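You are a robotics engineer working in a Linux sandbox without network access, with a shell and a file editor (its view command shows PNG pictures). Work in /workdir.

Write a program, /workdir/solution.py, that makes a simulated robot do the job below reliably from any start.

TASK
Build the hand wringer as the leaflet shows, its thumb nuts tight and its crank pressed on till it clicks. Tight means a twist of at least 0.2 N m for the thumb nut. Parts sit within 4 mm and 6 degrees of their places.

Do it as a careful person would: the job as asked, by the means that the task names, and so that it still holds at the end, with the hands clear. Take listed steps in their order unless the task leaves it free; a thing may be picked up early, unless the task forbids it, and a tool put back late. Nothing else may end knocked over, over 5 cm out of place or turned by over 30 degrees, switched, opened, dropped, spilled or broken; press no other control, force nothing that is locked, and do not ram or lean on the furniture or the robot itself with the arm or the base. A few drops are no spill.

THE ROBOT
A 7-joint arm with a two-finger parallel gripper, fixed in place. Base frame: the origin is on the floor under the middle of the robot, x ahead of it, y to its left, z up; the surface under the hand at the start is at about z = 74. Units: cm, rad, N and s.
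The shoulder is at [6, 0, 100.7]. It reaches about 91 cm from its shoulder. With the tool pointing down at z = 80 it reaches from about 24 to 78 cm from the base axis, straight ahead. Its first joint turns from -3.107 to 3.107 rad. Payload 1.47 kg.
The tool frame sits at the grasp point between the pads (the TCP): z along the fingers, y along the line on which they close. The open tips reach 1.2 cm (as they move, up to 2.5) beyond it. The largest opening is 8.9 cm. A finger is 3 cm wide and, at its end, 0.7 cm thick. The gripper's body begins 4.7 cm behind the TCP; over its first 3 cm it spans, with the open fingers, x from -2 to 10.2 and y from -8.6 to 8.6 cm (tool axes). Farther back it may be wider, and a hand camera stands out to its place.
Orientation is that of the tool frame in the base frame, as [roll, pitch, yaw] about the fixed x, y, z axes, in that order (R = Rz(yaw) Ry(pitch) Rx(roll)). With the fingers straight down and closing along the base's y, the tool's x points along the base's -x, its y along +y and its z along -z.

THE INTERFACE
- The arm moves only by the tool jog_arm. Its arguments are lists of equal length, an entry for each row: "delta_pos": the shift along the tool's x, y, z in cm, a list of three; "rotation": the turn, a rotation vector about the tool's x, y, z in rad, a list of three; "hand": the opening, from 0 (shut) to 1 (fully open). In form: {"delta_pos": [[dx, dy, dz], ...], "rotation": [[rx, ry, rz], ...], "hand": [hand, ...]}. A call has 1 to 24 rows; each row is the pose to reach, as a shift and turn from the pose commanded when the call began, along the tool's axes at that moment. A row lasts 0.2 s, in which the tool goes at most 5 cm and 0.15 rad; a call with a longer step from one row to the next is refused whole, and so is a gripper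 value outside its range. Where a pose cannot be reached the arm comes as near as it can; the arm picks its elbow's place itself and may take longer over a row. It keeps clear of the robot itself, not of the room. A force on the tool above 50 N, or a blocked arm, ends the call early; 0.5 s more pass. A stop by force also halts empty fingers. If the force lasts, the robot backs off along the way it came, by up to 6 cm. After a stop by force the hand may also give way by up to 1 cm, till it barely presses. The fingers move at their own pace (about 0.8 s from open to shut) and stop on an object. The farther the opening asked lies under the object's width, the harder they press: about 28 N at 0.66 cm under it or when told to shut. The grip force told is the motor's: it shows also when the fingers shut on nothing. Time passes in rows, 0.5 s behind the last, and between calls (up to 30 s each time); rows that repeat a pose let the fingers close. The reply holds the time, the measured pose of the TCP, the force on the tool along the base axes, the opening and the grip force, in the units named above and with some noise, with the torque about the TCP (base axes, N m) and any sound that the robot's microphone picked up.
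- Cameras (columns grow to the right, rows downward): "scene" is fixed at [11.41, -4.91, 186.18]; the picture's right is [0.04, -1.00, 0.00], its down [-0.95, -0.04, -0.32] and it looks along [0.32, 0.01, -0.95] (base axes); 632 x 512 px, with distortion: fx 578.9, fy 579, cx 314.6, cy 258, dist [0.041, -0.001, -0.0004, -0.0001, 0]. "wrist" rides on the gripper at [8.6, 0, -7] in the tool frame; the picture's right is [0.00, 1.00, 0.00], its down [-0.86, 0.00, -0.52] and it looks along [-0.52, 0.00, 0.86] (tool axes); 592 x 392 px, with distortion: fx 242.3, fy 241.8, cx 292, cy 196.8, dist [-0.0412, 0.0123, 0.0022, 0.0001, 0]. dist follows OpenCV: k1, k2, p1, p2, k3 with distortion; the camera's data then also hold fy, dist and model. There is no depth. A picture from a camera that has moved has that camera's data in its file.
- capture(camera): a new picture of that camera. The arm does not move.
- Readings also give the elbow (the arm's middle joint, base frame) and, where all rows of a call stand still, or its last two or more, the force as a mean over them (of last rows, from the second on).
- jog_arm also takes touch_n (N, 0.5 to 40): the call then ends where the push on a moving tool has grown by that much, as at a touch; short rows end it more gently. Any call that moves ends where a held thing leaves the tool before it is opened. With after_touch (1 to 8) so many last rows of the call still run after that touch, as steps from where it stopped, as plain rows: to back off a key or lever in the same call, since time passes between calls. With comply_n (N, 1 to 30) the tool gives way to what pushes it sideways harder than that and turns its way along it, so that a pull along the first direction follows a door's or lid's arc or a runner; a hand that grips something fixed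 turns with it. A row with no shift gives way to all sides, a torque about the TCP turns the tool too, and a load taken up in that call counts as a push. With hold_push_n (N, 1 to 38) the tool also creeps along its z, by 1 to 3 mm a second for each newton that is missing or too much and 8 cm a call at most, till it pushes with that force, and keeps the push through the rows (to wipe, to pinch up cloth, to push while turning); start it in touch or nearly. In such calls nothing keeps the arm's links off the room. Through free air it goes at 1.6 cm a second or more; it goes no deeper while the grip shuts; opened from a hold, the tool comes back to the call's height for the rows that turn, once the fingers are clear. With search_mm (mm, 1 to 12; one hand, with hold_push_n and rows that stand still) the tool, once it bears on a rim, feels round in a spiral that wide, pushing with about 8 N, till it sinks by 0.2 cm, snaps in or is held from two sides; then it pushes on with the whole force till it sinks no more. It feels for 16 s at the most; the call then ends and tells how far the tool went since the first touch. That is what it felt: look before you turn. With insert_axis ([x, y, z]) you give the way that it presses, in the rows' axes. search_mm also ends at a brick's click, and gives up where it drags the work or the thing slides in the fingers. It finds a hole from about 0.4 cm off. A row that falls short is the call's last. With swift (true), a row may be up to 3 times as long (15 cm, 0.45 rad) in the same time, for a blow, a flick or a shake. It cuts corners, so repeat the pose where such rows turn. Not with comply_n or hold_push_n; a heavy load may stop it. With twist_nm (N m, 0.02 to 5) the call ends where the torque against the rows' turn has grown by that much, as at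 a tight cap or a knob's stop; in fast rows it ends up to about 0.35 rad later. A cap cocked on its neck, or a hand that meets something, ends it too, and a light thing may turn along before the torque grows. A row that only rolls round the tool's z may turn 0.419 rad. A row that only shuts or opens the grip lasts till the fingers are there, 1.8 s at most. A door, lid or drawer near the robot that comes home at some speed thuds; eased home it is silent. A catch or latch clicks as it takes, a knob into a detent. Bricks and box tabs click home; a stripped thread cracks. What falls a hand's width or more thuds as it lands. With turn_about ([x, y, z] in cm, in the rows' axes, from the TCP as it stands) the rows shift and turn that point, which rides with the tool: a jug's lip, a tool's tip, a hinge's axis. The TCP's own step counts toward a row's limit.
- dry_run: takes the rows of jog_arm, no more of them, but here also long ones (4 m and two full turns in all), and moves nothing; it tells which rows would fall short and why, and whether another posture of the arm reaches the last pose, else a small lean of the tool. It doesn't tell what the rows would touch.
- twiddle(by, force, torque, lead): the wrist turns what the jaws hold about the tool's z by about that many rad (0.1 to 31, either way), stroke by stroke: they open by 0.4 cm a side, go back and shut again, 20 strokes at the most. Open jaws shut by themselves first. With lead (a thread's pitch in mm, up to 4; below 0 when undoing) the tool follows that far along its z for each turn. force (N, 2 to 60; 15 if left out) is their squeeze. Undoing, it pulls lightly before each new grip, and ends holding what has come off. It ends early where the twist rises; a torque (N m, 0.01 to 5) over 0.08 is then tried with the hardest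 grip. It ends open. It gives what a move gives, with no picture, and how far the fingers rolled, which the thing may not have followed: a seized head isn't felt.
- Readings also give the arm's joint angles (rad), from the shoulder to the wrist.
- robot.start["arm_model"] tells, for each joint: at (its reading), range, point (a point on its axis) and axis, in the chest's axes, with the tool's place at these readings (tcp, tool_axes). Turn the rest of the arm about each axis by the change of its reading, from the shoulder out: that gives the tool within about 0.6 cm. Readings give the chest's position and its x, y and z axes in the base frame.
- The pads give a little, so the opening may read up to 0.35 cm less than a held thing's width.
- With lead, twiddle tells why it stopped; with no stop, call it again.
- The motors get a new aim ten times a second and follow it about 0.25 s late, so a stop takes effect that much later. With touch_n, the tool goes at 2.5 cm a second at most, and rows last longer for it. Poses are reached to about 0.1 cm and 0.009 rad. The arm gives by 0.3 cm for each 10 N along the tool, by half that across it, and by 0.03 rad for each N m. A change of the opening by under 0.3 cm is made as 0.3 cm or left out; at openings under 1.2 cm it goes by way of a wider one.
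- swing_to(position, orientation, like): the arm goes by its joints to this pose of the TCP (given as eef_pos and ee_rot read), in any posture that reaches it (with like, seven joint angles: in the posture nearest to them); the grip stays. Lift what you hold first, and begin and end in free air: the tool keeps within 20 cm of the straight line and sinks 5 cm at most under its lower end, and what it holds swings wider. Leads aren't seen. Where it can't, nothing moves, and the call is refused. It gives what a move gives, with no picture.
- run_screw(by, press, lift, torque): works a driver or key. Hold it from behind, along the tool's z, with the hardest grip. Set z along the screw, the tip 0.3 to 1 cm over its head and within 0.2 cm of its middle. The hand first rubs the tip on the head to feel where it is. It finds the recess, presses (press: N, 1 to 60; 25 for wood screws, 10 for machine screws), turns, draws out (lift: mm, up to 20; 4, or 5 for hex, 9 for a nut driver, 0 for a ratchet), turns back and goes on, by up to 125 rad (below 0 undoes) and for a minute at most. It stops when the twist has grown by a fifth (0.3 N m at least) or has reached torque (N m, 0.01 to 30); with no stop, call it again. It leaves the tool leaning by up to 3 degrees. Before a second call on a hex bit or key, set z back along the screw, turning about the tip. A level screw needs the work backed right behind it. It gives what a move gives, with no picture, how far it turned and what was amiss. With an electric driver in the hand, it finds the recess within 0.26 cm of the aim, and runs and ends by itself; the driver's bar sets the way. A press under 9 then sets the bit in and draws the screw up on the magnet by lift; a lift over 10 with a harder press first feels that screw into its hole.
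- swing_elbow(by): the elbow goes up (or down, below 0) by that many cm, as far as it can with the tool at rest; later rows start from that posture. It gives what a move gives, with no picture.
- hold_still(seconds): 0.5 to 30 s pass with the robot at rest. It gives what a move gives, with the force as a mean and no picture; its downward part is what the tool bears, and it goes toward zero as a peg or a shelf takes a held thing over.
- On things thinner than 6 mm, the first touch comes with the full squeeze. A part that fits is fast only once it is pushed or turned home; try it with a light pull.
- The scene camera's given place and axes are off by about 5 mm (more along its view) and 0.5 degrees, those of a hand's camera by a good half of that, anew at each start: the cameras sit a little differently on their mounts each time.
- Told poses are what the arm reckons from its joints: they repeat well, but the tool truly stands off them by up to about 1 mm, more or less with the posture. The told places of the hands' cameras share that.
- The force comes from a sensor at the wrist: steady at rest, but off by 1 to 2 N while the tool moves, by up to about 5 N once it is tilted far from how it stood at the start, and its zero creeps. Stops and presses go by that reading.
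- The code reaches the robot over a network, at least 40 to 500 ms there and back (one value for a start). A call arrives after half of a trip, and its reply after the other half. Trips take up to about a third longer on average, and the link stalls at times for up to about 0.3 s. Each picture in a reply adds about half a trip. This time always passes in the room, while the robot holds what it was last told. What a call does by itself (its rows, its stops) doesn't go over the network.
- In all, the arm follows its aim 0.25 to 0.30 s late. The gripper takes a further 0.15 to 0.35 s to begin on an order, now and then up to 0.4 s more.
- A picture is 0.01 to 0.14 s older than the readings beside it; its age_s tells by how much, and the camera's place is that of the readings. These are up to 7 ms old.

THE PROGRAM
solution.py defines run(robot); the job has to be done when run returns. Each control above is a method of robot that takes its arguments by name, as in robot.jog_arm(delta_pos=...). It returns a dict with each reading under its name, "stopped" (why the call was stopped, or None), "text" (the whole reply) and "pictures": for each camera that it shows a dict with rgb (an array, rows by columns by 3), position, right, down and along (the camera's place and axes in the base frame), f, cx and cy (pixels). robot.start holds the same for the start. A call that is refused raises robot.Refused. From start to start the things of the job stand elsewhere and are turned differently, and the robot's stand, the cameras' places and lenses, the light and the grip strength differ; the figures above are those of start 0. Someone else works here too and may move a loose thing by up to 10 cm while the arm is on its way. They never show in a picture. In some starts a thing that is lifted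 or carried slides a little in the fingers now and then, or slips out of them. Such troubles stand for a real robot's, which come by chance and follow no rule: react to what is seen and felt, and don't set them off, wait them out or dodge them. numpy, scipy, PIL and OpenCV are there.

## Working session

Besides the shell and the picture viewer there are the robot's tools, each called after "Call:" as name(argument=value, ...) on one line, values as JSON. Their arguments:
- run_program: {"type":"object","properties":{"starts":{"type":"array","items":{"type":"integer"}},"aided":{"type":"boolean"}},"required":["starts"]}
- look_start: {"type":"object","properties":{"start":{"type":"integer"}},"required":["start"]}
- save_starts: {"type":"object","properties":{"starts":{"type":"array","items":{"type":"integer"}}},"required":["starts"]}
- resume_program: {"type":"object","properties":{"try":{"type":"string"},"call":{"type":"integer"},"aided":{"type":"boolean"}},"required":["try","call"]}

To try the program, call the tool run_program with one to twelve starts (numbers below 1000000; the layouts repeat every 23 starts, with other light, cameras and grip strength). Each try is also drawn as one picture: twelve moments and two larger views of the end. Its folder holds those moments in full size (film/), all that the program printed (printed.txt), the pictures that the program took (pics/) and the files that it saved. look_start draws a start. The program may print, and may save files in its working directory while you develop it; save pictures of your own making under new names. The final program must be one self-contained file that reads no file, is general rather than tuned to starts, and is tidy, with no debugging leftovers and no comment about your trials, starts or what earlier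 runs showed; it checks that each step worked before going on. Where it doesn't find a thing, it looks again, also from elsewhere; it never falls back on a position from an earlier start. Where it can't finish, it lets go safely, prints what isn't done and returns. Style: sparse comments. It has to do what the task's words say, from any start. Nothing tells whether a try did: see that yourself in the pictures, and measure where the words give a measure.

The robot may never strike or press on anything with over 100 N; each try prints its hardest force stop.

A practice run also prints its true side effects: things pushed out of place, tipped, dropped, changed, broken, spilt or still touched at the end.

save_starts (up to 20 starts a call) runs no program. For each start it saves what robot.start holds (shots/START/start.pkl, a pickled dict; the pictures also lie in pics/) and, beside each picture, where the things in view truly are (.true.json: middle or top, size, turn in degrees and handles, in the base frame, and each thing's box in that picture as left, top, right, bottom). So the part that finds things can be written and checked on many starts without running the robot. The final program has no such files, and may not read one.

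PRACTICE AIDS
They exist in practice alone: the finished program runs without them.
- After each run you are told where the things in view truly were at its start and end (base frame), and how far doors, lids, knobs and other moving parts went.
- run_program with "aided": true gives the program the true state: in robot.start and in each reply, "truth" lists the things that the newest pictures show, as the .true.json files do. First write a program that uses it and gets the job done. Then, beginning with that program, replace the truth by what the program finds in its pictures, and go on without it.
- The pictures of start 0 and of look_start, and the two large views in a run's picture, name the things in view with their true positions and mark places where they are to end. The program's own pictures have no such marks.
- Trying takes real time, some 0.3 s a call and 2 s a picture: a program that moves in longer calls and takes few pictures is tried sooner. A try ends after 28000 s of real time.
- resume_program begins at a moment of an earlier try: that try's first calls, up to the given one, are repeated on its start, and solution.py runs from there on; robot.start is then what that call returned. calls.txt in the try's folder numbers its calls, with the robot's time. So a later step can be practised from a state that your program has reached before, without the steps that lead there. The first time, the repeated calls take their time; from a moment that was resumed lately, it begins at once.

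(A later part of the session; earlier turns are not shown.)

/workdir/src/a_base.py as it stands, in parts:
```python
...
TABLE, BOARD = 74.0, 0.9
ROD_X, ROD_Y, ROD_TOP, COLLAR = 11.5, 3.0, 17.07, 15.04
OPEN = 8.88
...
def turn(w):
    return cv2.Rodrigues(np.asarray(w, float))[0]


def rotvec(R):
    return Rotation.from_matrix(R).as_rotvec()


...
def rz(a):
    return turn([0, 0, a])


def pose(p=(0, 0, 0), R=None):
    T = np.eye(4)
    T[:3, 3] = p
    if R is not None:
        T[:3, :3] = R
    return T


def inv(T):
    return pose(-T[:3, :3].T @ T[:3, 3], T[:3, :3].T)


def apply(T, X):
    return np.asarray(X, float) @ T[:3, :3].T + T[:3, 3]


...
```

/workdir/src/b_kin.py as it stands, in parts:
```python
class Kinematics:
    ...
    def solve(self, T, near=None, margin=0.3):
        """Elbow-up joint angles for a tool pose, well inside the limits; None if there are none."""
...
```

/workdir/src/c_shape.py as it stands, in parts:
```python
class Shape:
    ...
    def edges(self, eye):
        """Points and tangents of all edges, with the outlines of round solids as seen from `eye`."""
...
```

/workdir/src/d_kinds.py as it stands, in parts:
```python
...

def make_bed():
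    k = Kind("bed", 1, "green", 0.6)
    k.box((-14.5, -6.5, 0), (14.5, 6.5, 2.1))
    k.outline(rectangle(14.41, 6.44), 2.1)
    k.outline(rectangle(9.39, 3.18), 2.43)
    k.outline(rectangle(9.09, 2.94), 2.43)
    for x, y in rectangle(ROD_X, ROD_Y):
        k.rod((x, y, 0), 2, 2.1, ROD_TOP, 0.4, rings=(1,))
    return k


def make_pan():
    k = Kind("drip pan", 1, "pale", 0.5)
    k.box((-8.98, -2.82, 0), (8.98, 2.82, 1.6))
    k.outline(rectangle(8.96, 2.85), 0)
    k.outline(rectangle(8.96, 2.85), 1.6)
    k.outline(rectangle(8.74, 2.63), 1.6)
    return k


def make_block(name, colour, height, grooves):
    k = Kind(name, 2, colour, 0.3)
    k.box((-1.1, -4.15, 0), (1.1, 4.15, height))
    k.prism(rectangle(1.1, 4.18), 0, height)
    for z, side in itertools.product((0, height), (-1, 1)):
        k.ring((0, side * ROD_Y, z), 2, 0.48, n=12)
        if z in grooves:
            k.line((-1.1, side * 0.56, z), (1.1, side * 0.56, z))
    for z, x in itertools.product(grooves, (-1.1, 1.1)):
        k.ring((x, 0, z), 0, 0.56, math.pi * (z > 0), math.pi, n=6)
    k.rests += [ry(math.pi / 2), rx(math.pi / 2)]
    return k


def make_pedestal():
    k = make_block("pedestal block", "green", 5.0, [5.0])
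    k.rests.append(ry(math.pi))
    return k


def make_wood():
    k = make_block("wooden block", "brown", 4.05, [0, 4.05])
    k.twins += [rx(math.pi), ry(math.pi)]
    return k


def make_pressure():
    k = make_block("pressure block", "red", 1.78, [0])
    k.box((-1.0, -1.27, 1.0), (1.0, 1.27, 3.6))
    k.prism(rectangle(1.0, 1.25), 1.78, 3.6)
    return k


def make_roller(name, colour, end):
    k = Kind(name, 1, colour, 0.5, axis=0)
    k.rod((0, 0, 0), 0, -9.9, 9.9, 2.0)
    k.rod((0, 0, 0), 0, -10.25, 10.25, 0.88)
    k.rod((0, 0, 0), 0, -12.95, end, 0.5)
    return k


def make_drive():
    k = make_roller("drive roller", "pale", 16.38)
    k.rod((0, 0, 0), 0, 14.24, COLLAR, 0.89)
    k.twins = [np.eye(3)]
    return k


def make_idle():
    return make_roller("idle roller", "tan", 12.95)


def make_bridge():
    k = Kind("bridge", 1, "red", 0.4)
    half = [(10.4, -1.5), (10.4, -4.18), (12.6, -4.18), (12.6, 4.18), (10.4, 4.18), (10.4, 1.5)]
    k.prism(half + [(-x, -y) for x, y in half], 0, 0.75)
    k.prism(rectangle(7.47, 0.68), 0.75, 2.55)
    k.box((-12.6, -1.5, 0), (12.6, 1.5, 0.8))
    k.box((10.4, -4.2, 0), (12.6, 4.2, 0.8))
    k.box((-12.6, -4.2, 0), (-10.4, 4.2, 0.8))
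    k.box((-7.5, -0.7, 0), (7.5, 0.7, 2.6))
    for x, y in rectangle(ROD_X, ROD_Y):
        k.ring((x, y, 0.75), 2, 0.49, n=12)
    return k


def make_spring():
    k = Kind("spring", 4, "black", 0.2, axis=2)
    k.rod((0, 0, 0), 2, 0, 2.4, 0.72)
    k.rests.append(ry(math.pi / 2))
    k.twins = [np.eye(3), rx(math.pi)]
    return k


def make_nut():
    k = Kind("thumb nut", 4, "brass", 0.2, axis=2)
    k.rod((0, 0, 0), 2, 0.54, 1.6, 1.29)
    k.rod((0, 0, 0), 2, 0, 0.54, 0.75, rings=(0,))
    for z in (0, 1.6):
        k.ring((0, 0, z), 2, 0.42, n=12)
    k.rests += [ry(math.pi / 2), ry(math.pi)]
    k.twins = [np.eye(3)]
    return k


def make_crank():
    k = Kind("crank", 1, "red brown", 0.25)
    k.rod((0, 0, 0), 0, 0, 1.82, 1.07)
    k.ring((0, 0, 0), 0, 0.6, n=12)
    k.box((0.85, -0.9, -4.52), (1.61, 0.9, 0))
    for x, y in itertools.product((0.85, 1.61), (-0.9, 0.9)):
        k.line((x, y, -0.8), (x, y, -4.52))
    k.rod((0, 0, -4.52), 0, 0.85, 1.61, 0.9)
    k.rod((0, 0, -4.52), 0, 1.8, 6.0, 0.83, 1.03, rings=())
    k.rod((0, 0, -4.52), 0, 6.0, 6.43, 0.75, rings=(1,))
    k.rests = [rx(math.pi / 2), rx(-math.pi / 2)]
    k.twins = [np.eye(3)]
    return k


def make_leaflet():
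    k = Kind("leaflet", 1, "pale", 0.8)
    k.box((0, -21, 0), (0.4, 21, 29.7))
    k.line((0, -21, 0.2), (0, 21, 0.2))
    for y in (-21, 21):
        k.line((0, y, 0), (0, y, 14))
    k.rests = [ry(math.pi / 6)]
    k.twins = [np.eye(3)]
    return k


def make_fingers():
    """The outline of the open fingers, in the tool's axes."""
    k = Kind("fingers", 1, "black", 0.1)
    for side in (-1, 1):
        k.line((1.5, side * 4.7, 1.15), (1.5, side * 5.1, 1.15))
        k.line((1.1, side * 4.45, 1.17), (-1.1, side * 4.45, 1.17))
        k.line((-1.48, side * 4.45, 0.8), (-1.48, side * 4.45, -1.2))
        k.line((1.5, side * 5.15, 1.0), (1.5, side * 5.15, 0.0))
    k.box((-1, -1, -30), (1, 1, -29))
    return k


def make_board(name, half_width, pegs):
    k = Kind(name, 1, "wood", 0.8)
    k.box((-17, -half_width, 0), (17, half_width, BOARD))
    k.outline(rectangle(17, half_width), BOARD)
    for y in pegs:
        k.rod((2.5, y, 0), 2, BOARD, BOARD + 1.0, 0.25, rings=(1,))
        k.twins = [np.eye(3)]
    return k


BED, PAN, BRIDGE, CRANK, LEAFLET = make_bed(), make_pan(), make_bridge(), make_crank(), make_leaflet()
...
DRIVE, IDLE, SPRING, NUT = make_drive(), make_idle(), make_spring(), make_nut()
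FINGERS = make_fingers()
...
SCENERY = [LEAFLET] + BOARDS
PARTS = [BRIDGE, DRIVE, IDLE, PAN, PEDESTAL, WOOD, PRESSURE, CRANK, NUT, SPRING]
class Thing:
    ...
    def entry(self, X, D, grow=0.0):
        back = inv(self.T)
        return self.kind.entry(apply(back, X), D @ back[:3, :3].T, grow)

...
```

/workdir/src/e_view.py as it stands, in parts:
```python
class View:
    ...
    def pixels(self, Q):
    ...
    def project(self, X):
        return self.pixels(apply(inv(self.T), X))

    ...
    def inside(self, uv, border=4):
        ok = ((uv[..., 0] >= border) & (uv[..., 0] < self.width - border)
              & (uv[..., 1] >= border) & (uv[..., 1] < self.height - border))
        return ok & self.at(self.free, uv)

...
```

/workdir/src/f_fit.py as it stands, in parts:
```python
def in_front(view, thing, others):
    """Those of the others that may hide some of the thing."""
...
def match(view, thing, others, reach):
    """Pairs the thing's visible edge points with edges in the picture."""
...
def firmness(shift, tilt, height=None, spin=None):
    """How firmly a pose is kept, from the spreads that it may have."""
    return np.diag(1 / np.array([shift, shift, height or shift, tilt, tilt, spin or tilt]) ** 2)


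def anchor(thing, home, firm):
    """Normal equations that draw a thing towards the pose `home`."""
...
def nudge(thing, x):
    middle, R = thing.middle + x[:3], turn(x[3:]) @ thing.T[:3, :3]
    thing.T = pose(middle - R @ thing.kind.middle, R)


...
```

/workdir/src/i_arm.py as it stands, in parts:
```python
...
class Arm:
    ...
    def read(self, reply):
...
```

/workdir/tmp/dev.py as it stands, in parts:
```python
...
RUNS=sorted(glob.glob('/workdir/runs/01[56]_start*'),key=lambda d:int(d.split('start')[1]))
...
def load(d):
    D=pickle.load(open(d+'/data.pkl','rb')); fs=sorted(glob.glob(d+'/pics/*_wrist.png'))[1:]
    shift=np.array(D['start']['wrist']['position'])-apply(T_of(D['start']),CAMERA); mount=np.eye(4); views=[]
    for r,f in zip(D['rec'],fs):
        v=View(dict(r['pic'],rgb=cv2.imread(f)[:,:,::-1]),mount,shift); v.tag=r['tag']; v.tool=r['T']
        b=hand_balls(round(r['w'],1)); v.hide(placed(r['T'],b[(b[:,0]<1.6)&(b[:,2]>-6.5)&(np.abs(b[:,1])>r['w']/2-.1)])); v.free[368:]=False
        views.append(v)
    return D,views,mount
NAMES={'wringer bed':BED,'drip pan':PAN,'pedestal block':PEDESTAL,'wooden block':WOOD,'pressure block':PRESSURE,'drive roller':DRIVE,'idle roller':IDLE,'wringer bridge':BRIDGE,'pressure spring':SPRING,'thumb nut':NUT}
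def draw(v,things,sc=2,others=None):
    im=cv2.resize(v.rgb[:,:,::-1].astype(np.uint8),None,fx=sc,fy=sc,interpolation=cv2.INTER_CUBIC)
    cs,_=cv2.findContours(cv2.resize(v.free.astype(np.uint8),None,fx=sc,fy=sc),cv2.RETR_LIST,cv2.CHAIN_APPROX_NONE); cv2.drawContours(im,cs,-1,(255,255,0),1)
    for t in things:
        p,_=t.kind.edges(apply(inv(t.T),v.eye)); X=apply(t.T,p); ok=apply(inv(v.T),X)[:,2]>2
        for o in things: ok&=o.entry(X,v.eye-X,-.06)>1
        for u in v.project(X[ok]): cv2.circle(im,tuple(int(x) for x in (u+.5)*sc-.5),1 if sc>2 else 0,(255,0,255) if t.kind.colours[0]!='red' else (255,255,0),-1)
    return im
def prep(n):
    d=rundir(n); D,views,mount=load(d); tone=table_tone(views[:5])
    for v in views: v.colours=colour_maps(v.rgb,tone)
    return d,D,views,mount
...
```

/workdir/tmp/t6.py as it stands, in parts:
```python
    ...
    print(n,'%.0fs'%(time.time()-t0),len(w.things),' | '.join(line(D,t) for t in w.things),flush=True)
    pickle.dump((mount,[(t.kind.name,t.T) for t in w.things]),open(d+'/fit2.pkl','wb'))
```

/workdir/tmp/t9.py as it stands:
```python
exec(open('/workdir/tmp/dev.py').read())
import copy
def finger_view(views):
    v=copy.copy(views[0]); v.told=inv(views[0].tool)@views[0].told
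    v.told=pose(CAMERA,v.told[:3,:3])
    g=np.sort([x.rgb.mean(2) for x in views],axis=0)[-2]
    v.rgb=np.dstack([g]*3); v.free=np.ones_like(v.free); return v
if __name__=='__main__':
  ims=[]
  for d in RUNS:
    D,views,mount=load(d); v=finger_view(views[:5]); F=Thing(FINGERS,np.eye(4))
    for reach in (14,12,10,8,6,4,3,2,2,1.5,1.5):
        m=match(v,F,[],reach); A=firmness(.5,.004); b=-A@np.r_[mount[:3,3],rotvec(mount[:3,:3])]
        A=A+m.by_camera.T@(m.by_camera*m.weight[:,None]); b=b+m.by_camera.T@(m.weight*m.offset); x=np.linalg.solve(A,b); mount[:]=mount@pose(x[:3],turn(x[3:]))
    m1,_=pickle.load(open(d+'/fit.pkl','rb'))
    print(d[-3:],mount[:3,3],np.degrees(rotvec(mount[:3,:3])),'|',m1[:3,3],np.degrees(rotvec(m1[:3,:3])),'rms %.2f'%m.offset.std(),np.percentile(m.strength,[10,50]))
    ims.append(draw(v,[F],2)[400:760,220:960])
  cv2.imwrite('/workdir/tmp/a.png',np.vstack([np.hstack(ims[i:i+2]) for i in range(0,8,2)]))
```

View /workdir/tmp/a.png

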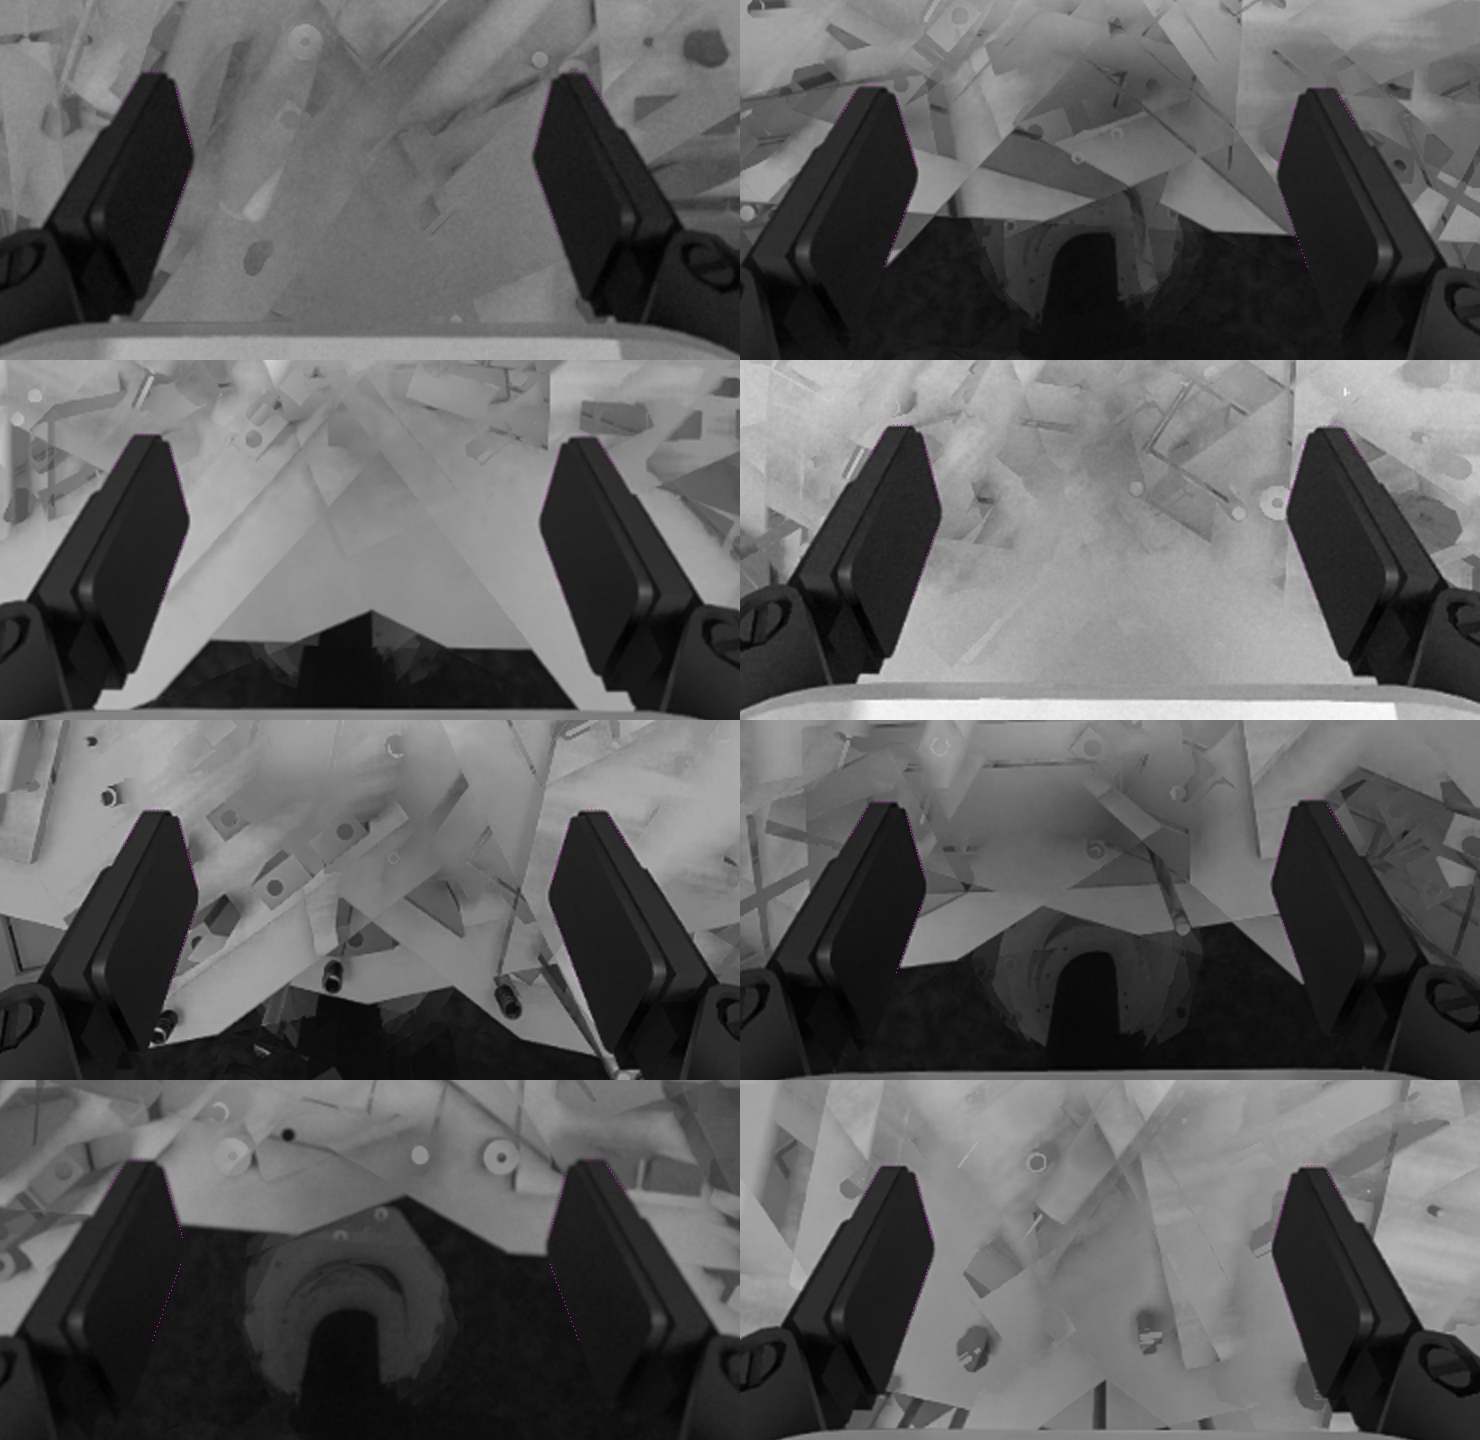

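```bash
cd /workdir && cat > tmp/ba.py <<'E'
__name__='x'
exec(open('/workdir/tmp/t9.py').read())
import ast
SRC=open('/workdir/src/d_kinds.py').read()
FIX={'make_bed':{14.5,6.5,.6,.4},'make_pan':{.5,8.98,2.82},'make_block':{.3,4.15},'make_pressure':{},'make_roller':{.5},'make_bridge':{.4,.8,4.2,7.5,.7,2.6},'make_spring':{.2},'make_nut':{.2},'make_crank':{.25},'make_fingers':{.1,4.7,5.1,1.1,.8,1.2,1.0,0.0},'make_leaflet':None,'make_board':None,'make_drive':{},'make_idle':{},'make_wood':{},'make_pedestal':{}}
P={}
for f in ast.parse(SRC).body:
    if isinstance(f,ast.FunctionDef) and FIX.get(f.name) is not None:
        for c in ast.walk(f):
            if isinstance(c,ast.Constant) and isinstance(c.value,float) and c.value not in FIX[f.name]: P[(f.name,c.value)]=c.value
keys=list(P); theta=np.array([P[k] for k in keys])
def build(theta):
    tree=ast.parse(SRC); val=dict(zip(keys,theta))
    for f in tree.body:
        if isinstance(f,ast.FunctionDef):
            for c in ast.walk(f):
                if isinstance(c,ast.Constant) and isinstance(c.value,float) and (f.name,c.value) in val: c.value=float(val[(f.name,c.value)])
    g=dict(globals()); exec(compile(tree,'k','exec'),g)
    return {k.name:k for k in g['PARTS']+g['SCENERY']+[g['BED'],g['FINGERS']]}
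def match2(view,thing,others,reach,dk):
    eye=apply(inv(thing.T),view.eye); points,tangents=thing.kind.edges(eye)
    X,tangents=apply(thing.T,points),tangents@thing.T[:3,:3].T; Q=apply(inv(view.T),X)
    keep=np.flatnonzero(view.inside(view.pixels(Q))&(Q[:,2]>2))
    for other in [thing]+in_front(view,thing,others):
        if len(keep): keep=keep[other.entry(X[keep],view.eye-X[keep],-.06 if other is thing else 0.)>1]
    if len(keep)<6: return None
    m=match(view,thing,others,reach); Jd=np.zeros((len(keep),len(keys)))
    for j,k2 in dk[thing.kind.name]:
        p2=k2.edges(eye)[0]
        if len(p2)==len(points): Jd[:,j]=((p2-points)[keep]@thing.T[:3,:3].T*m.by_thing[:,:3]).sum(1)/1e-5
    return m,Jd
K=build(theta); sets=[]
for d in RUNS:
    D,views,mount=load(d)
    for v in views: v.rgb=v.rgb.astype(np.uint8)
    fv=finger_view(views[:5]); fv.rgb=fv.rgb.astype(np.float32); F=Thing(FINGERS,np.eye(4))
    for reach in (14,12,10,8,6,4,3,2,2,1.5,1.5):
        m=match(fv,F,[],reach); A=firmness(.5,.004); b=-A@np.r_[mount[:3,3],rotvec(mount[:3,:3])]
        A=A+m.by_camera.T@(m.by_camera*m.weight[:,None]); b=b+m.by_camera.T@(m.weight*m.offset); x=np.linalg.solve(A,b); mount[:]=mount@pose(x[:3],turn(x[3:]))
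    mount[2,3]-=.1
    _,f2=pickle.load(open(d+'/fit2.pkl','rb')); things=[]
    for t in D['seen']:
        k=NAMES.get(t['name'])
        if k is None: continue
        R=rz(math.radians(t['yaw']))
        if k in(DRIVE,IDLE): R=R@rz(math.pi/2)
        elif t['tilt']>1: continue
        things.append(Thing(K[k.name],pose(np.array(t['centre'])-R@k.middle,R)))
    for nm,T in f2:
        if nm=='crank' or (nm=='thumb nut' and T[2,2]>.99 and not any(np.linalg.norm(T[:3,3]-t.T[:3,3])<2 for t in things)):
            things.append(Thing(K[nm],T)); things[-1].weak=True
    for t in things: t.home=t.T
    sets.append((d,views,fv,mount,things))
for it,reach in enumerate((3,2.5,2,2,1.5,1.5,1.5)):
    K=build(theta); dk={n:[] for n in K}
    for j in range(len(keys)):
        t2=theta.copy(); t2[j]+=1e-5; K2=build(t2)
        for n in K:
            a,b=K[n].edges(np.array([9.,8,70]))[0],K2[n].edges(np.array([9.,8,70]))[0]
            if a.shape==b.shape and np.abs(a-b).max()>1e-9: dk[n].append((j,K2[n]))
    nd=len(keys); S=np.eye(nd)/.1**2; sb=S@(np.array([k[1] for k in keys])-theta); back=[]; stat={}
    for d,views,fv,mount,things in sets:
        n=nd+6+6*len(things); A=np.zeros((n,n)); b=np.zeros(n); cam=np.arange(nd,nd+6)
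        A[np.ix_(cam,cam)]=firmness(.5,.005); b[cam]=-firmness(.5,.005)@np.r_[mount[:3,3],rotvec(mount[:3,:3])]
        m,Jd=match2(fv,Thing(K['fingers'],np.eye(4)),[],reach,dk); J=np.c_[Jd,m.by_camera]; w=m.weight*3
        A[:nd+6,:nd+6]+=J.T@(J*w[:,None]); b[:nd+6]+=J.T@(w*m.offset)
        for i,t in enumerate(things):
            t.kind=K[t.kind.name]; own=np.arange(6)+nd+6+6*i
            A[np.ix_(own,own)],b[own]=anchor(t,t.home,firmness(.3,.003,.3 if hasattr(t,'weak') else .03,.1) if t.kind.name!='crank' else firmness(.3,.03,.3,.1))
        for v in views:
            keep=v.rgb; v.rgb=keep.astype(np.float32)
            for i,t in enumerate(things):
                r=match2(v,t,things,reach,dk)
                if r:
                    m,Jd=r; J=np.c_[Jd,m.by_camera,m.by_thing]; ix=np.r_[:nd+6,np.arange(6)+nd+6+6*i]; w=m.weight*.2
                    A[np.ix_(ix,ix)]+=J.T@(J*w[:,None]); b[ix]+=J.T@(w*m.offset)
                    s=stat.setdefault(t.kind.name,[0,0]); s[0]+=(m.strength**2/(m.strength**2+100)*np.exp(-(m.offset/.9)**2)).sum(); s[1]+=len(m.offset)
            v.rgb=keep
        Ai=np.linalg.inv(A[nd:,nd:]); S+=A[:nd,:nd]-A[:nd,nd:]@Ai@A[nd:,:nd]; sb+=b[:nd]-A[:nd,nd:]@Ai@b[nd:]; back.append((Ai,b[nd:],A[nd:,:nd]))
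    dt=np.linalg.solve(S,sb)*(it>0); theta=theta+dt
    for (d,views,fv,mount,things),(Ai,b,C) in zip(sets,back):
        x=(Ai@(b-C@dt)).reshape(-1,6); mount[:]=mount@pose(x[0,:3],turn(x[0,3:]))
        for t,s in zip(things,x[1:]): nudge(t,s)
    print(it,{k:round(a/b,2) for k,(a,b) in stat.items()},flush=True)
sd=np.sqrt(np.diag(np.linalg.inv(S))); last=None
for k,t,s in zip(keys,theta,sd):
    if k[0]!=last: print('\n'+k[0],end=': '); last=k[0]
    print('%g>%.3f%s'%(k[1],t,'?' if s>.03 else ''),end='  ')
print()
for d,views,fv,mount,things in sets:
    e=np.array([t.T[:3,3]-t.home[:3,3] for t in things if not hasattr(t,'weak')])
    print(d[-3:],mount[:3,3],np.degrees(rotvec(mount[:3,:3])),'err',np.median(e,0),e.std(0))
    pickle.dump((mount,[(t.kind.name,t.T) for t in things]),open(d+'/fit.pkl','wb'))
for n in K:
    e=np.array([t.home[:3,:3].T@(t.T[:3,3]-t.home[:3,3]) for s in sets for t in s[4] if t.kind.name==n and not hasattr(t,'weak')])
    if len(e): print(n,np.median(e,0),e.std(0))
E
time python3 tmp/ba.py
```

```text
0 {'bed': np.float64(0.51), 'pedestal block': np.float64(0.52), 'wooden block': np.float64(0.55), 'pressure block': np.float64(0.5), 'spring': np.float64(0.51), 'thumb nut': np.float64(0.5), 'crank': np.float64(0.38), 'drive roller': np.float64(0.45), 'drip pan': np.float64(0.48), 'idle roller': np.float64(0.42), 'bridge': np.float64(0.53)}
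1 {'bed': np.float64(0.6), 'pedestal block': np.float64(0.64), 'wooden block': np.float64(0.67), 'pressure block': np.float64(0.6), 'spring': np.float64(0.58), 'thumb nut': np.float64(0.57), 'crank': np.float64(0.42), 'drive roller': np.float64(0.54), 'drip pan': np.float64(0.53), 'idle roller': np.float64(0.49), 'bridge': np.float64(0.62)}
2 {'bed': np.float64(0.66), 'pedestal block': np.float64(0.72), 'wooden block': np.float64(0.74), 'pressure block': np.float64(0.67), 'spring': np.float64(0.63), 'thumb nut': np.float64(0.63), 'crank': np.float64(0.46), 'drive roller': np.float64(0.62), 'drip pan': np.float64(0.6), 'idle roller': np.float64(0.55), 'bridge': np.float64(0.73)}
3 {'bed': np.float64(0.68), 'pedestal block': np.float64(0.74), 'wooden block': np.float64(0.76), 'pressure block': np.float64(0.69), 'spring': np.float64(0.65), 'thumb nut': np.float64(0.65), 'crank': np.float64(0.48), 'drive roller': np.float64(0.65), 'drip pan': np.float64(0.65), 'idle roller': np.float64(0.57), 'bridge': np.float64(0.76)}
4 {'bed': np.float64(0.7), 'pedestal block': np.float64(0.76), 'wooden block': np.float64(0.76), 'pressure block': np.float64(0.7), 'spring': np.float64(0.67), 'thumb nut': np.float64(0.66), 'crank': np.float64(0.49), 'drive roller': np.float64(0.67), 'drip pan': np.float64(0.73), 'idle roller': np.float64(0.59), 'bridge': np.float64(0.78)}
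5 {'bed': np.float64(0.71), 'pedestal block': np.float64(0.76), 'wooden block': np.float64(0.77), 'pressure block': np.float64(0.71), 'spring': np.float64(0.69), 'thumb nut': np.float64(0.66), 'crank': np.float64(0.5), 'drive roller': np.float64(0.68), 'drip pan': np.float64(0.81), 'idle roller': np.float64(0.59), 'bridge': np.float64(0.78)}
6 {'bed': np.float64(0.71), 'pedestal block': np.float64(0.76), 'wooden block': np.float64(0.77), 'pressure block': np.float64(0.71), 'spring': np.float64(0.7), 'thumb nut': np.float64(0.66), 'crank': np.float64(0.51), 'drive roller': np.float64(0.69), 'drip pan': np.float64(0.83), 'idle roller': np.float64(0.59), 'bridge': np.float64(0.78)}

make_bed: 2.1>2.007  2.43>2.362  14.41>14.430  6.44>6.445  9.39>9.372  3.18>3.172  9.09>9.110  2.94>2.912  
make_pan: 1.6>1.517  8.96>8.981  2.85>2.789  8.74>8.702  2.63>2.785  
make_block: 1.1>1.081  4.18>4.172  0.48>0.435  0.56>0.557  
make_pedestal: 5>4.925  
make_wood: 4.05>4.027  
make_pressure: 1.78>1.720  3.6>3.508  1>1.028  1.27>1.270?  1.25>1.245  
make_roller: 9.9>9.840  2>2.007  10.25>10.192  0.88>0.842  12.95>12.842  
make_drive: 16.38>16.331  14.24>14.176  0.89>0.854  
make_idle: 12.95>12.899  
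make_bridge: 0.75>0.659  2.55>2.424  10.4>10.412  12.6>12.593  4.18>4.183  1.5>1.492  7.47>7.421  0.68>0.651  0.49>0.490?  
make_spring: 2.4>2.240  0.72>0.717  
make_nut: 0.54>0.432  1.6>1.542  1.29>1.277  0.75>0.835  0.42>0.384  
make_crank: 1.82>1.834  1.07>1.061  0.6>0.624  0.85>0.842  1.61>1.557  0.9>0.955  1.8>1.797?  6>5.993?  0.83>0.838  1.03>1.050  6.43>6.471  0.75>0.838  4.52>4.609  0.8>0.798?  
make_fingers: 1.5>1.561?  1.15>1.013?  1.17>0.974  4.45>4.391  1.48>1.297?  5.15>5.155  
t92 [ 0.1   0.09 -0.63] [-0.04 -0.13 -0.02] err [-0.    0.08 -0.04] [0.04 0.04 0.03]
t93 [ 0.16 -0.14  0.15] [-0.22  0.11 -0.08] err [ 0.   -0.07  0.03] [0.03 0.04 0.03]
t94 [-0.09  0.05 -0.17] [-0.22  0.3  -0.35] err [ 0.05 -0.1   0.03] [0.04 0.04 0.02]
t95 [-0.19  0.23 -0.36] [-0.24 -0.24 -0.05] err [-0.05 -0.06  0.03] [0.03 0.03 0.02]
t96 [-0.24 -0.22 -0.18] [ 0.07  0.06 -0.07] err [-0.01  0.03  0.02] [0.02 0.04 0.02]
t97 [ 0.09 -0.07 -0.37] [-0.15  0.44  0.19] err [-0.   -0.06  0.01] [0.04 0.04 0.01]
t99 [-0.07  0.02  0.18] [-0.21  0.16  0.06] err [ 0.04 -0.01 -0.  ] [0.04 0.03 0.02]
100 [ 0.1  -0.29 -0.61] [-0.33 -0.18 -0.13] err [0.01 0.12 0.02] [0.05 0.02 0.02]
101 [0.18 0.02 0.1 ] [-0.14  0.08  0.15] err [ 0.04 -0.07 -0.01] [0.03 0.01 0.02]
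103 [-0.07 -0.05 -0.52] [-0.06  0.04  0.12] err [ 0.01 -0.06  0.02] [0.02 0.03 0.03]
104 [ 0.31 -0.09  0.05] [-0.23  0.04 -0.19] err [-0.01 -0.04 -0.04] [0.03 0.03 0.02]
107 [-0.51  0.26 -0.42] [-0.19  0.   -0.16] err [-0.02 -0.04 -0.01] [0.03 0.02 0.02]
109 [ 0.08  0.1  -0.36] [-0.29 -0.12  0.29] err [-0.01 -0.    0.01] [0.04 0.03 0.02]
113 [-0.24  0.15 -0.01] [0.08 0.18 0.11] err [-0.01  0.    0.03] [0.03 0.03 0.02]
bridge [ 0.04 -0.02  0.01] [0.05 0.05 0.03]
drive roller [-0.08 -0.02 -0.03] [0.03 0.05 0.02]
idle roller [-0.04  0.   -0.03] [0.03 0.06 0.01]
drip pan [ 0.   -0.02  0.01] [0.05 0.06 0.03]
pedestal block [ 0.01 -0.01  0.02] [0.04 0.06 0.03]
wooden block [-0.   -0.03  0.04] [0.04 0.07 0.04]
pressure block [-0.01 -0.02  0.01] [0.05 0.07 0.04]
thumb nut [ 0.01  0.02 -0.  ] [0.07 0.03 0.02]
spring [-0.01  0.03  0.01] [0.05 0.06 0.01]
bed [ 0.01 -0.01  0.  ] [0.06 0.04 0.03]
real	1m30.264s
user	2m48.133s
sys	0m0.508s
```

```bash
cd /workdir && python3 - <<'E'
import ast,re
p='/workdir/src/d_kinds.py'; s=open(p).read()
new={'make_bed':{2.1:2.0,2.43:2.36,14.41:14.43,6.44:6.45,9.39:9.37,3.18:3.17,9.09:9.11,2.94:2.91},
'make_pan':{1.6:1.52,8.96:8.98,2.85:2.79,8.74:8.7},
'make_block':{1.1:1.08,4.18:4.17,.48:.44},'make_pedestal':{5.0:4.93},'make_wood':{4.05:4.03},'make_pressure':{1.78:1.72,3.6:3.51,1.0:1.03},
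'make_roller':{9.9:9.84,10.25:10.19,.88:.84,12.95:12.87},'make_drive':{16.38:16.35,14.24:14.2,.89:.85},'make_idle':{12.95:12.87},
'make_bridge':{.75:.66,2.55:2.42,7.47:7.42,.68:.65,.49:.45},'make_spring':{2.4:2.25},'make_nut':{.54:.43,1.6:1.54,1.29:1.28,.75:.84,.42:.38},
'make_crank':{1.61:1.56,.9:.95,.75:.84,4.52:4.6,6.43:6.47,1.03:1.05},'make_fingers':{1.5:1.56,1.15:1.01,1.17:.97,4.45:4.39,1.48:1.3}}
L=s.split('\n'); edits=[]
for f in ast.parse(s).body:
    if isinstance(f,ast.FunctionDef) and f.name in new:
        for c in ast.walk(f):
            if isinstance(c,ast.Constant) and isinstance(c.value,float) and c.value in new[f.name]: edits.append((c.lineno,c.col_offset,c.end_col_offset,new[f.name][c.value]))
for l,a,b,v in sorted(edits,reverse=True): L[l-1]=L[l-1][:a]+repr(v)+L[l-1][b:]
open(p,'w').write('\n'.join(L))
E
sed -i 's/ROD_X, ROD_Y, ROD_TOP, COLLAR = 11.5, 3.0, 17.07, 15.04/ROD_X, ROD_Y, ROD_TOP, COLLAR = 11.5, 3.0, 17.0, 15.0/' src/a_base.py
cat > tmp/t10.py <<'E'
exec(open('/workdir/tmp/dev.py').read())
KN={k.name:k for k in PARTS+SCENERY+[BED]}
def crop(v,things,t,sc=4,size=(130,95),at=None):
    im=draw(v,things,sc); u=v.project(t.middle if at is None else apply(t.T,at))*sc
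    return cv2.getRectSubPix(im,(size[0]*sc,size[1]*sc),tuple(map(float,u)))
ims=[]
for n in (97,109,100):
    d,D,views,mount=prep(n); m,th=pickle.load(open(d+'/fit.pkl','rb')); mount[:]=m; things=[Thing(KN[a],T) for a,T in th]
    for k,at in ((CRANK,None),(PAN,(7,0,1)),(DRIVE,(13,0,0)),(NUT,None)):
        t=[x for x in things if x.kind is k][0]; p=t.middle if at is None else apply(t.T,at)
        vs=[v for v in views if v.inside(v.project(p),50)]; v=min(vs,key=lambda v:np.linalg.norm(v.eye-p)); ims.append(crop(v,things,t,at=at))
cv2.imwrite('/workdir/tmp/a.png',np.vstack([np.hstack(ims[i::4]) for i in range(4)]))
E
python3 tmp/t10.py
```

```text
(no output)
```

View /workdir/tmp/a.png

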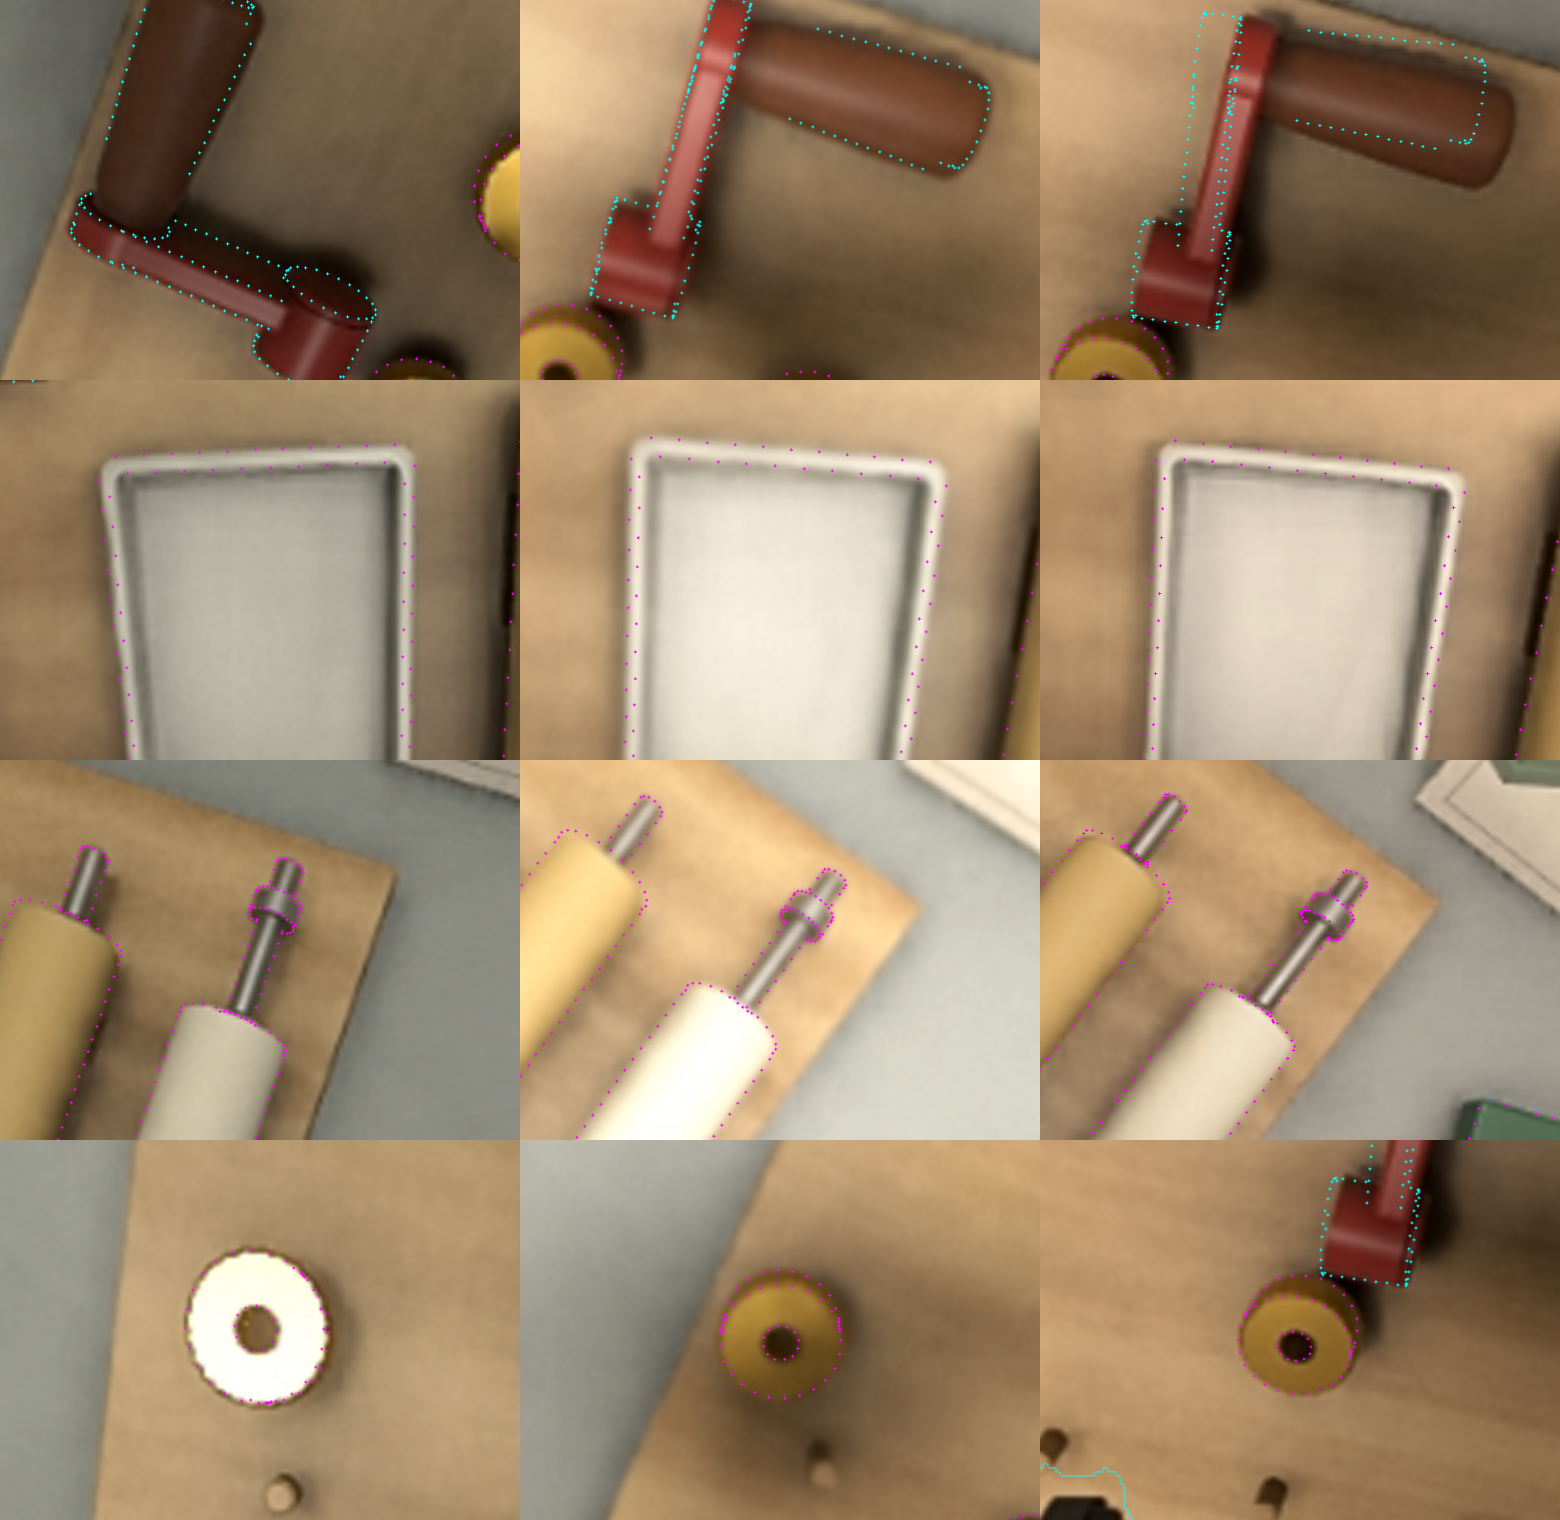

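```bash
cd /workdir && python3 - <<'E'
exec(open('/workdir/tmp/dev.py').read())
a=[]
for d in RUNS:
    D,views,mount=load(d)
    a+=[(inv(v.tool)@v.told)[:3,:3] for v in views]
R=np.mean(a,0); np.set_printoptions(precision=4); print(R, math.atan2(-R[0,2],R[2,2]))
D,_,_=load(RUNS[1]); print([ (t['name'],t['centre'],t['size']) for t in D['seen']][:30])
E
cat runs/011_start0/printed.txt | cut -c1-170 | tail -20; cat runs/010_start0/printed.txt | grep -E "^(put|pan|ped|drive|wood|idle|press|spring)" | cut -c1-150
```

```text
[[ 0.0001 -0.856  -0.517 ]
 [ 1.      0.0002 -0.0001]
 [ 0.0002 -0.517   0.856 ]] 0.543389732073446
[('wringer bed', [29.7, 38.8, 82.5], [29.0, 13.0, 17.1]), ('drip pan', [9.6, 70.7, 75.7], [18.0, 5.6, 1.6]), ('pedestal block', [45.1, 18.5, 77.4], [2.2, 8.2, 5.0]), ('wooden block', [49.0, 22.4, 76.9], [2.2, 8.2, 4.1]), ('pressure block', [76.6, 17.6, 76.3], [2.2, 8.2, 3.6]), ('pedestal block', [53.9, 9.8, 77.4], [2.2, 8.2, 5.0]), ('wooden block', [57.8, 13.7, 76.9], [2.2, 8.2, 4.1]), ('pressure block', [61.7, 17.5, 76.7], [2.2, 8.2, 3.6]), ('drive roller', [18.9, 60.7, 76.9], [4.0, 4.0, 29.3]), ('idle roller', [14.1, 65.8, 76.9], [4.0, 4.0, 26.0]), ('wringer bridge', [4.3, 76.6, 76.2], [25.2, 8.4, 2.6]), ('pressure spring', [53.9, 40.0, 75.2], [1.4, 1.4, 2.4]), ('pressure spring', [57.1, 23.5, 76.1], [1.4, 1.4, 2.4]), ('pressure spring', [74.5, 27.9, 76.1], [1.4, 1.4, 2.4]), ('pressure spring', [72.8, 25.1, 76.1], [1.4, 1.4, 2.4]), ('thumb nut', [58.5, 35.9, 75.7], [2.6, 2.6, 1.6])]
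spring 339.6 [ 52.12 -51.29  77.76] err [-0.02  0.02  0.05]  F [-0.2, -0.5, 0.3] [0.06, -0.03, 0.0] w 1.56 28.1 {'mean force': [-0.04, -0.4, 0.29]}
 above 347.6 [57.8  -7.41 95.42] err [ 0.05 -0.02 -0.04]  F [0.0, -0.4, 0.0] [0.05, 0.0, 0.0] w 1.56 27.8 {'mean force': [0.07, -0.52, -0.08]}
put 350.9 [57.78 -7.41 90.77] err [ 0.03 -0.02  0.41] stopped in row 8: TOUCH F [-0.4, -0.4, 0.9] [0.05, -0.04, 0.0] w 1.56 28.1 
 open 352.6 [57.79 -7.41 90.77] err [0.01 0.   0.  ]  F [-0.2, -0.4, 0.5] [0.05, -0.04, 0.0] w 2.44 0.2 {'mean force': [-0.15, -0.41, 0.47]}
bridge 364.2 [46.67 42.7  78.36] err [ 0.03 -0.03 -0.04]  F [-0.3, -0.6, 0.4] [0.12, -0.19, 0.0] w 1.4 28.1 {'mean force': [-0.19, -0.32, 0.59]}
 lifted 366.3 [46.67 42.7  81.33] err [ 0.03 -0.03 -0.07]  F [-0.2, -0.3, -2.5] [0.03, -0.04, 0.0] w 1.4 27.8 {'mean force': [-0.22, -0.26, -2.41]}
 above 374.6 [47.53 -1.3  95.27] err [-0.01  0.01 -0.08]  F [-0.1, -0.3, -2.5] [0.04, -0.02, 0.0] w 1.4 27.9 {'mean force': [0.03, -0.3, -2.74]}
put 377.1 [47.62 -1.3  92.87] err [0.08 0.01 0.32] stopped in row 4: TOUCH F [0.0, -0.2, -2.0] [0.05, -0.01, -0.01] w 1.4 28.0 
 open 379.3 [47.5  -1.29 92.85] err [-0.12  0.01 -0.02]  F [-0.1, -0.2, 0.3] [0.02, -0.02, 0.0] w 2.16 0.1 {'mean force': [0.04, -0.18, -0.2]}
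nut 392.8 [ 49.62 -19.58  76.98] err [-0.02  0.   -0.02]  F [-0.2, -0.2, 0.2] [0.04, -0.03, 0.0] w 2.68 28.0 {'mean force': [-0.14, -0.23, 0.27]}
 lifted 394.9 [ 49.63 -19.6   79.92] err [-0.01 -0.02 -0.08]  F [-0.1, -0.2, -0.6] [0.03, -0.02, 0.0] w 2.68 28.6 {'mean force': [-0.11, -0.29, -0.42]}
above 401.9 [37.35  4.77 94.78] err [ 0.02 -0.   -0.02]  F [-0.1, -0.1, -0.6] [0.02, -0.02, -0.01] w 2.68 28.5 {'mean force': [0.04, -0.25, -0.52]}
nut on 404.0 [37.32  4.76 93.91] err [-0.01 -0.01  1.01] stopped in row 6: TOUCH F [-0.2, -0.4, 0.5] [0.07, -0.07, 0.0] w 2.68 27.7 
tw 470.5 [37.32  4.79 93.42] err [0. 0. 0.]  F [-0.1, -0.3, 0.0] [0.04, -0.02, -0.01] w 4.08 0.0 {'mean force': [-0.14, -0.36, -0.02], 'fingers rolled': 18.867, 'strokes'
None
tw 534.3 [37.3   4.76 92.98] err [0. 0. 0.]  F [-0.3, -0.2, -0.1] [0.02, -0.06, 0.0] w 4.08 0.1 {'mean force': [-0.21, -0.28, -0.11], 'fingers rolled': 16.249, 'strokes':
None
tw 563.1 [37.26  4.71 92.93] err [0. 0. 0.] the twist at the wrist rose to the torque asked for F [0.1, -0.1, 0.0] [0.02, 0.01, -0.01] w 4.04 0.1 {'mean force': [-0.04, -
the twist at the wrist rose to the torque asked for
pan 11.7 [46.81 34.85 77.76] err [-0.03  0.01 -0.01]  F [-0.2, -0.2, 0.3] [0.04, -0.05, 0.0] w 5.6 27.1 {'mean force': [-0.31, -0.15, 0.44]}
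put 25.0 [47.55 -1.33 78.95] err [ 0.01 -0.02  0.28] stopped in row 4: TOUCH F [-0.3, -0.3, 0.5] [-0.04, -0.11, -0.02] w 5.6 27.5 
ped 40.6 [ 35.03 -28.74  81.41] err [-0.    0.03  0.  ]  F [0.1, 0.2, 0.1] [-0.05, -0.04, 0.02] w 2.2 27.7 {'mean force': [-0.08, 0.01, 0.2]}
put 54.2 [39.48  6.85 86.58] err [ 0.02 -0.03 -0.03]  F [-0.1, 0.0, -2.1] [0.0, -0.01, 0.0] w 2.2 28.0 
ped 68.3 [ 35.01 -41.14  81.5 ] err [-0.02  0.01  0.09]  F [-0.4, 0.1, 0.2] [-0.02, -0.03, 0.0] w 2.2 28.1 {'mean force': [-0.22, -0.11, 0.18]}
put 82.1 [55.63 -9.54 86.65] err [ 0.02 -0.04  0.04]  F [-0.2, 0.0, -1.8] [0.0, -0.03, 0.0] w 2.2 28.7 
drive 95.3 [45.45 21.13 78.35] err [ 0.01 -0.02  0.05]  F [-0.5, -0.1, 0.3] [0.01, -0.14, -0.01] w 3.96 27.7 {'mean force': [-0.28, -0.2, 0.31]}
put 108.2 [47.57 -1.34 82.55] err [ 0.03 -0.03  0.35] stopped in row 4: TOUCH F [-0.3, -0.7, -2.9] [-0.06, -0.16, -0.03] w 3.96 27.1 
wood 124.5 [ 40.53 -28.77  80.42] err [-0.01  0.   -0.04]  F [0.0, -0.3, 0.2] [0.05, -0.03, 0.02] w 2.2 27.9 {'mean force': [-0.15, -0.34, 0.14]}
put 138.2 [39.45  6.89 86.96] err [-0.01  0.01  0.6 ] stopped in row 16: TOUCH F [-0.6, -0.1, 0.2] [0.08, 0.0, 0.0] w 2.2 28.1 
wood 152.6 [ 40.53 -41.13  80.5 ] err [-0.01  0.02  0.04]  F [-0.2, -0.2, 0.5] [0.02, -0.05, 0.0] w 2.2 27.7 {'mean force': [-0.16, -0.27, 0.28]}
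put 166.5 [55.64 -9.51 86.73] err [ 0.03 -0.01  0.37] stopped in row 16: TOUCH F [-0.2, -0.2, 0.3] [0.0, -0.01, 0.01] w 2.2 28.1 
idle 180.0 [46.93 28.17 78.35] err [0.02 0.01 0.05]  F [-1.1, -0.5, -0.1] [0.07, -0.31, -0.01] w 3.96 27.7 {'mean force': [-0.25, -0.33, 0.54]}
put 192.6 [47.59 -1.32 86.63] err [ 0.05 -0.01  0.38]  F [-0.5, -1.1, 2.1] [-0.07, -0.13, -0.09] w 3.96 27.3 
press 208.5 [ 46.08 -28.75  79.77] err [0.05 0.02 0.01]  F [0.1, -0.2, 0.4] [0.02, -0.04, 0.01] w 2.2 27.3 {'mean force': [-0.02, -0.27, 0.31]}
put 221.0 [39.54  6.87 90.44] err [ 0.08 -0.01  0.73] stopped in row 11: TOUCH F [-0.4, -0.5, 0.6] [0.08, -0.01, 0.01] w 2.2 28.0 
press 234.1 [ 46.03 -41.17  79.79] err [ 0.   -0.02  0.03]  F [0.0, -0.4, 0.4] [0.03, -0.02, 0.01] w 2.2 28.0 {'mean force': [-0.18, -0.46, 0.53]}
put 246.7 [55.64 -9.54 90.26] err [ 0.03 -0.04  0.55] stopped in row 11: TOUCH F [-0.4, 0.0, 0.9] [-0.02, 0.02, 0.0] w 2.2 28.1 
spring 260.0 [ 30.74 -19.87  77.75] err [0.02 0.01 0.04]  F [-0.1, -0.4, 0.4] [0.05, -0.02, 0.0] w 1.52 28.1 {'mean force': [-0.15, -0.35, 0.49]}
put 271.8 [37.37  4.76 90.74] err [ 0.04 -0.01  0.38] stopped in row 8: TOUCH F [-0.5, 0.0, 0.8] [-0.01, -0.04, 0.0] w 1.52 27.7 
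spring 286.6 [ 52.84 -38.38  78.66] err [0.03 0.   0.05]  F [-0.1, -0.4, 0.5] [0.03, -0.03, 0.01] w 1.56 28.3 {'mean force': [-0.13, -0.26, 0.5]}
put 298.2 [41.65  8.99 90.74] err [0.05 0.01 0.38] stopped in row 8: TOUCH F [-0.4, -0.4, 0.9] [0.03, -0.02, 0.0] w 1.56 28.3 
spring 312.6 [ 51.22 -34.58  78.63] err [0.   0.01 0.02]  F [0.0, -0.2, 0.5] [0.03, 0.0, 0.0] w 1.52 27.8 {'mean force': [-0.04, -0.16, 0.35]}
put 324.4 [ 53.53 -11.64  90.73] err [ 0.05 -0.03  0.37]  F [-1.9, 0.1, 5.7] [0.06, 0.06, 0.0] w 1.52 28.4 
```

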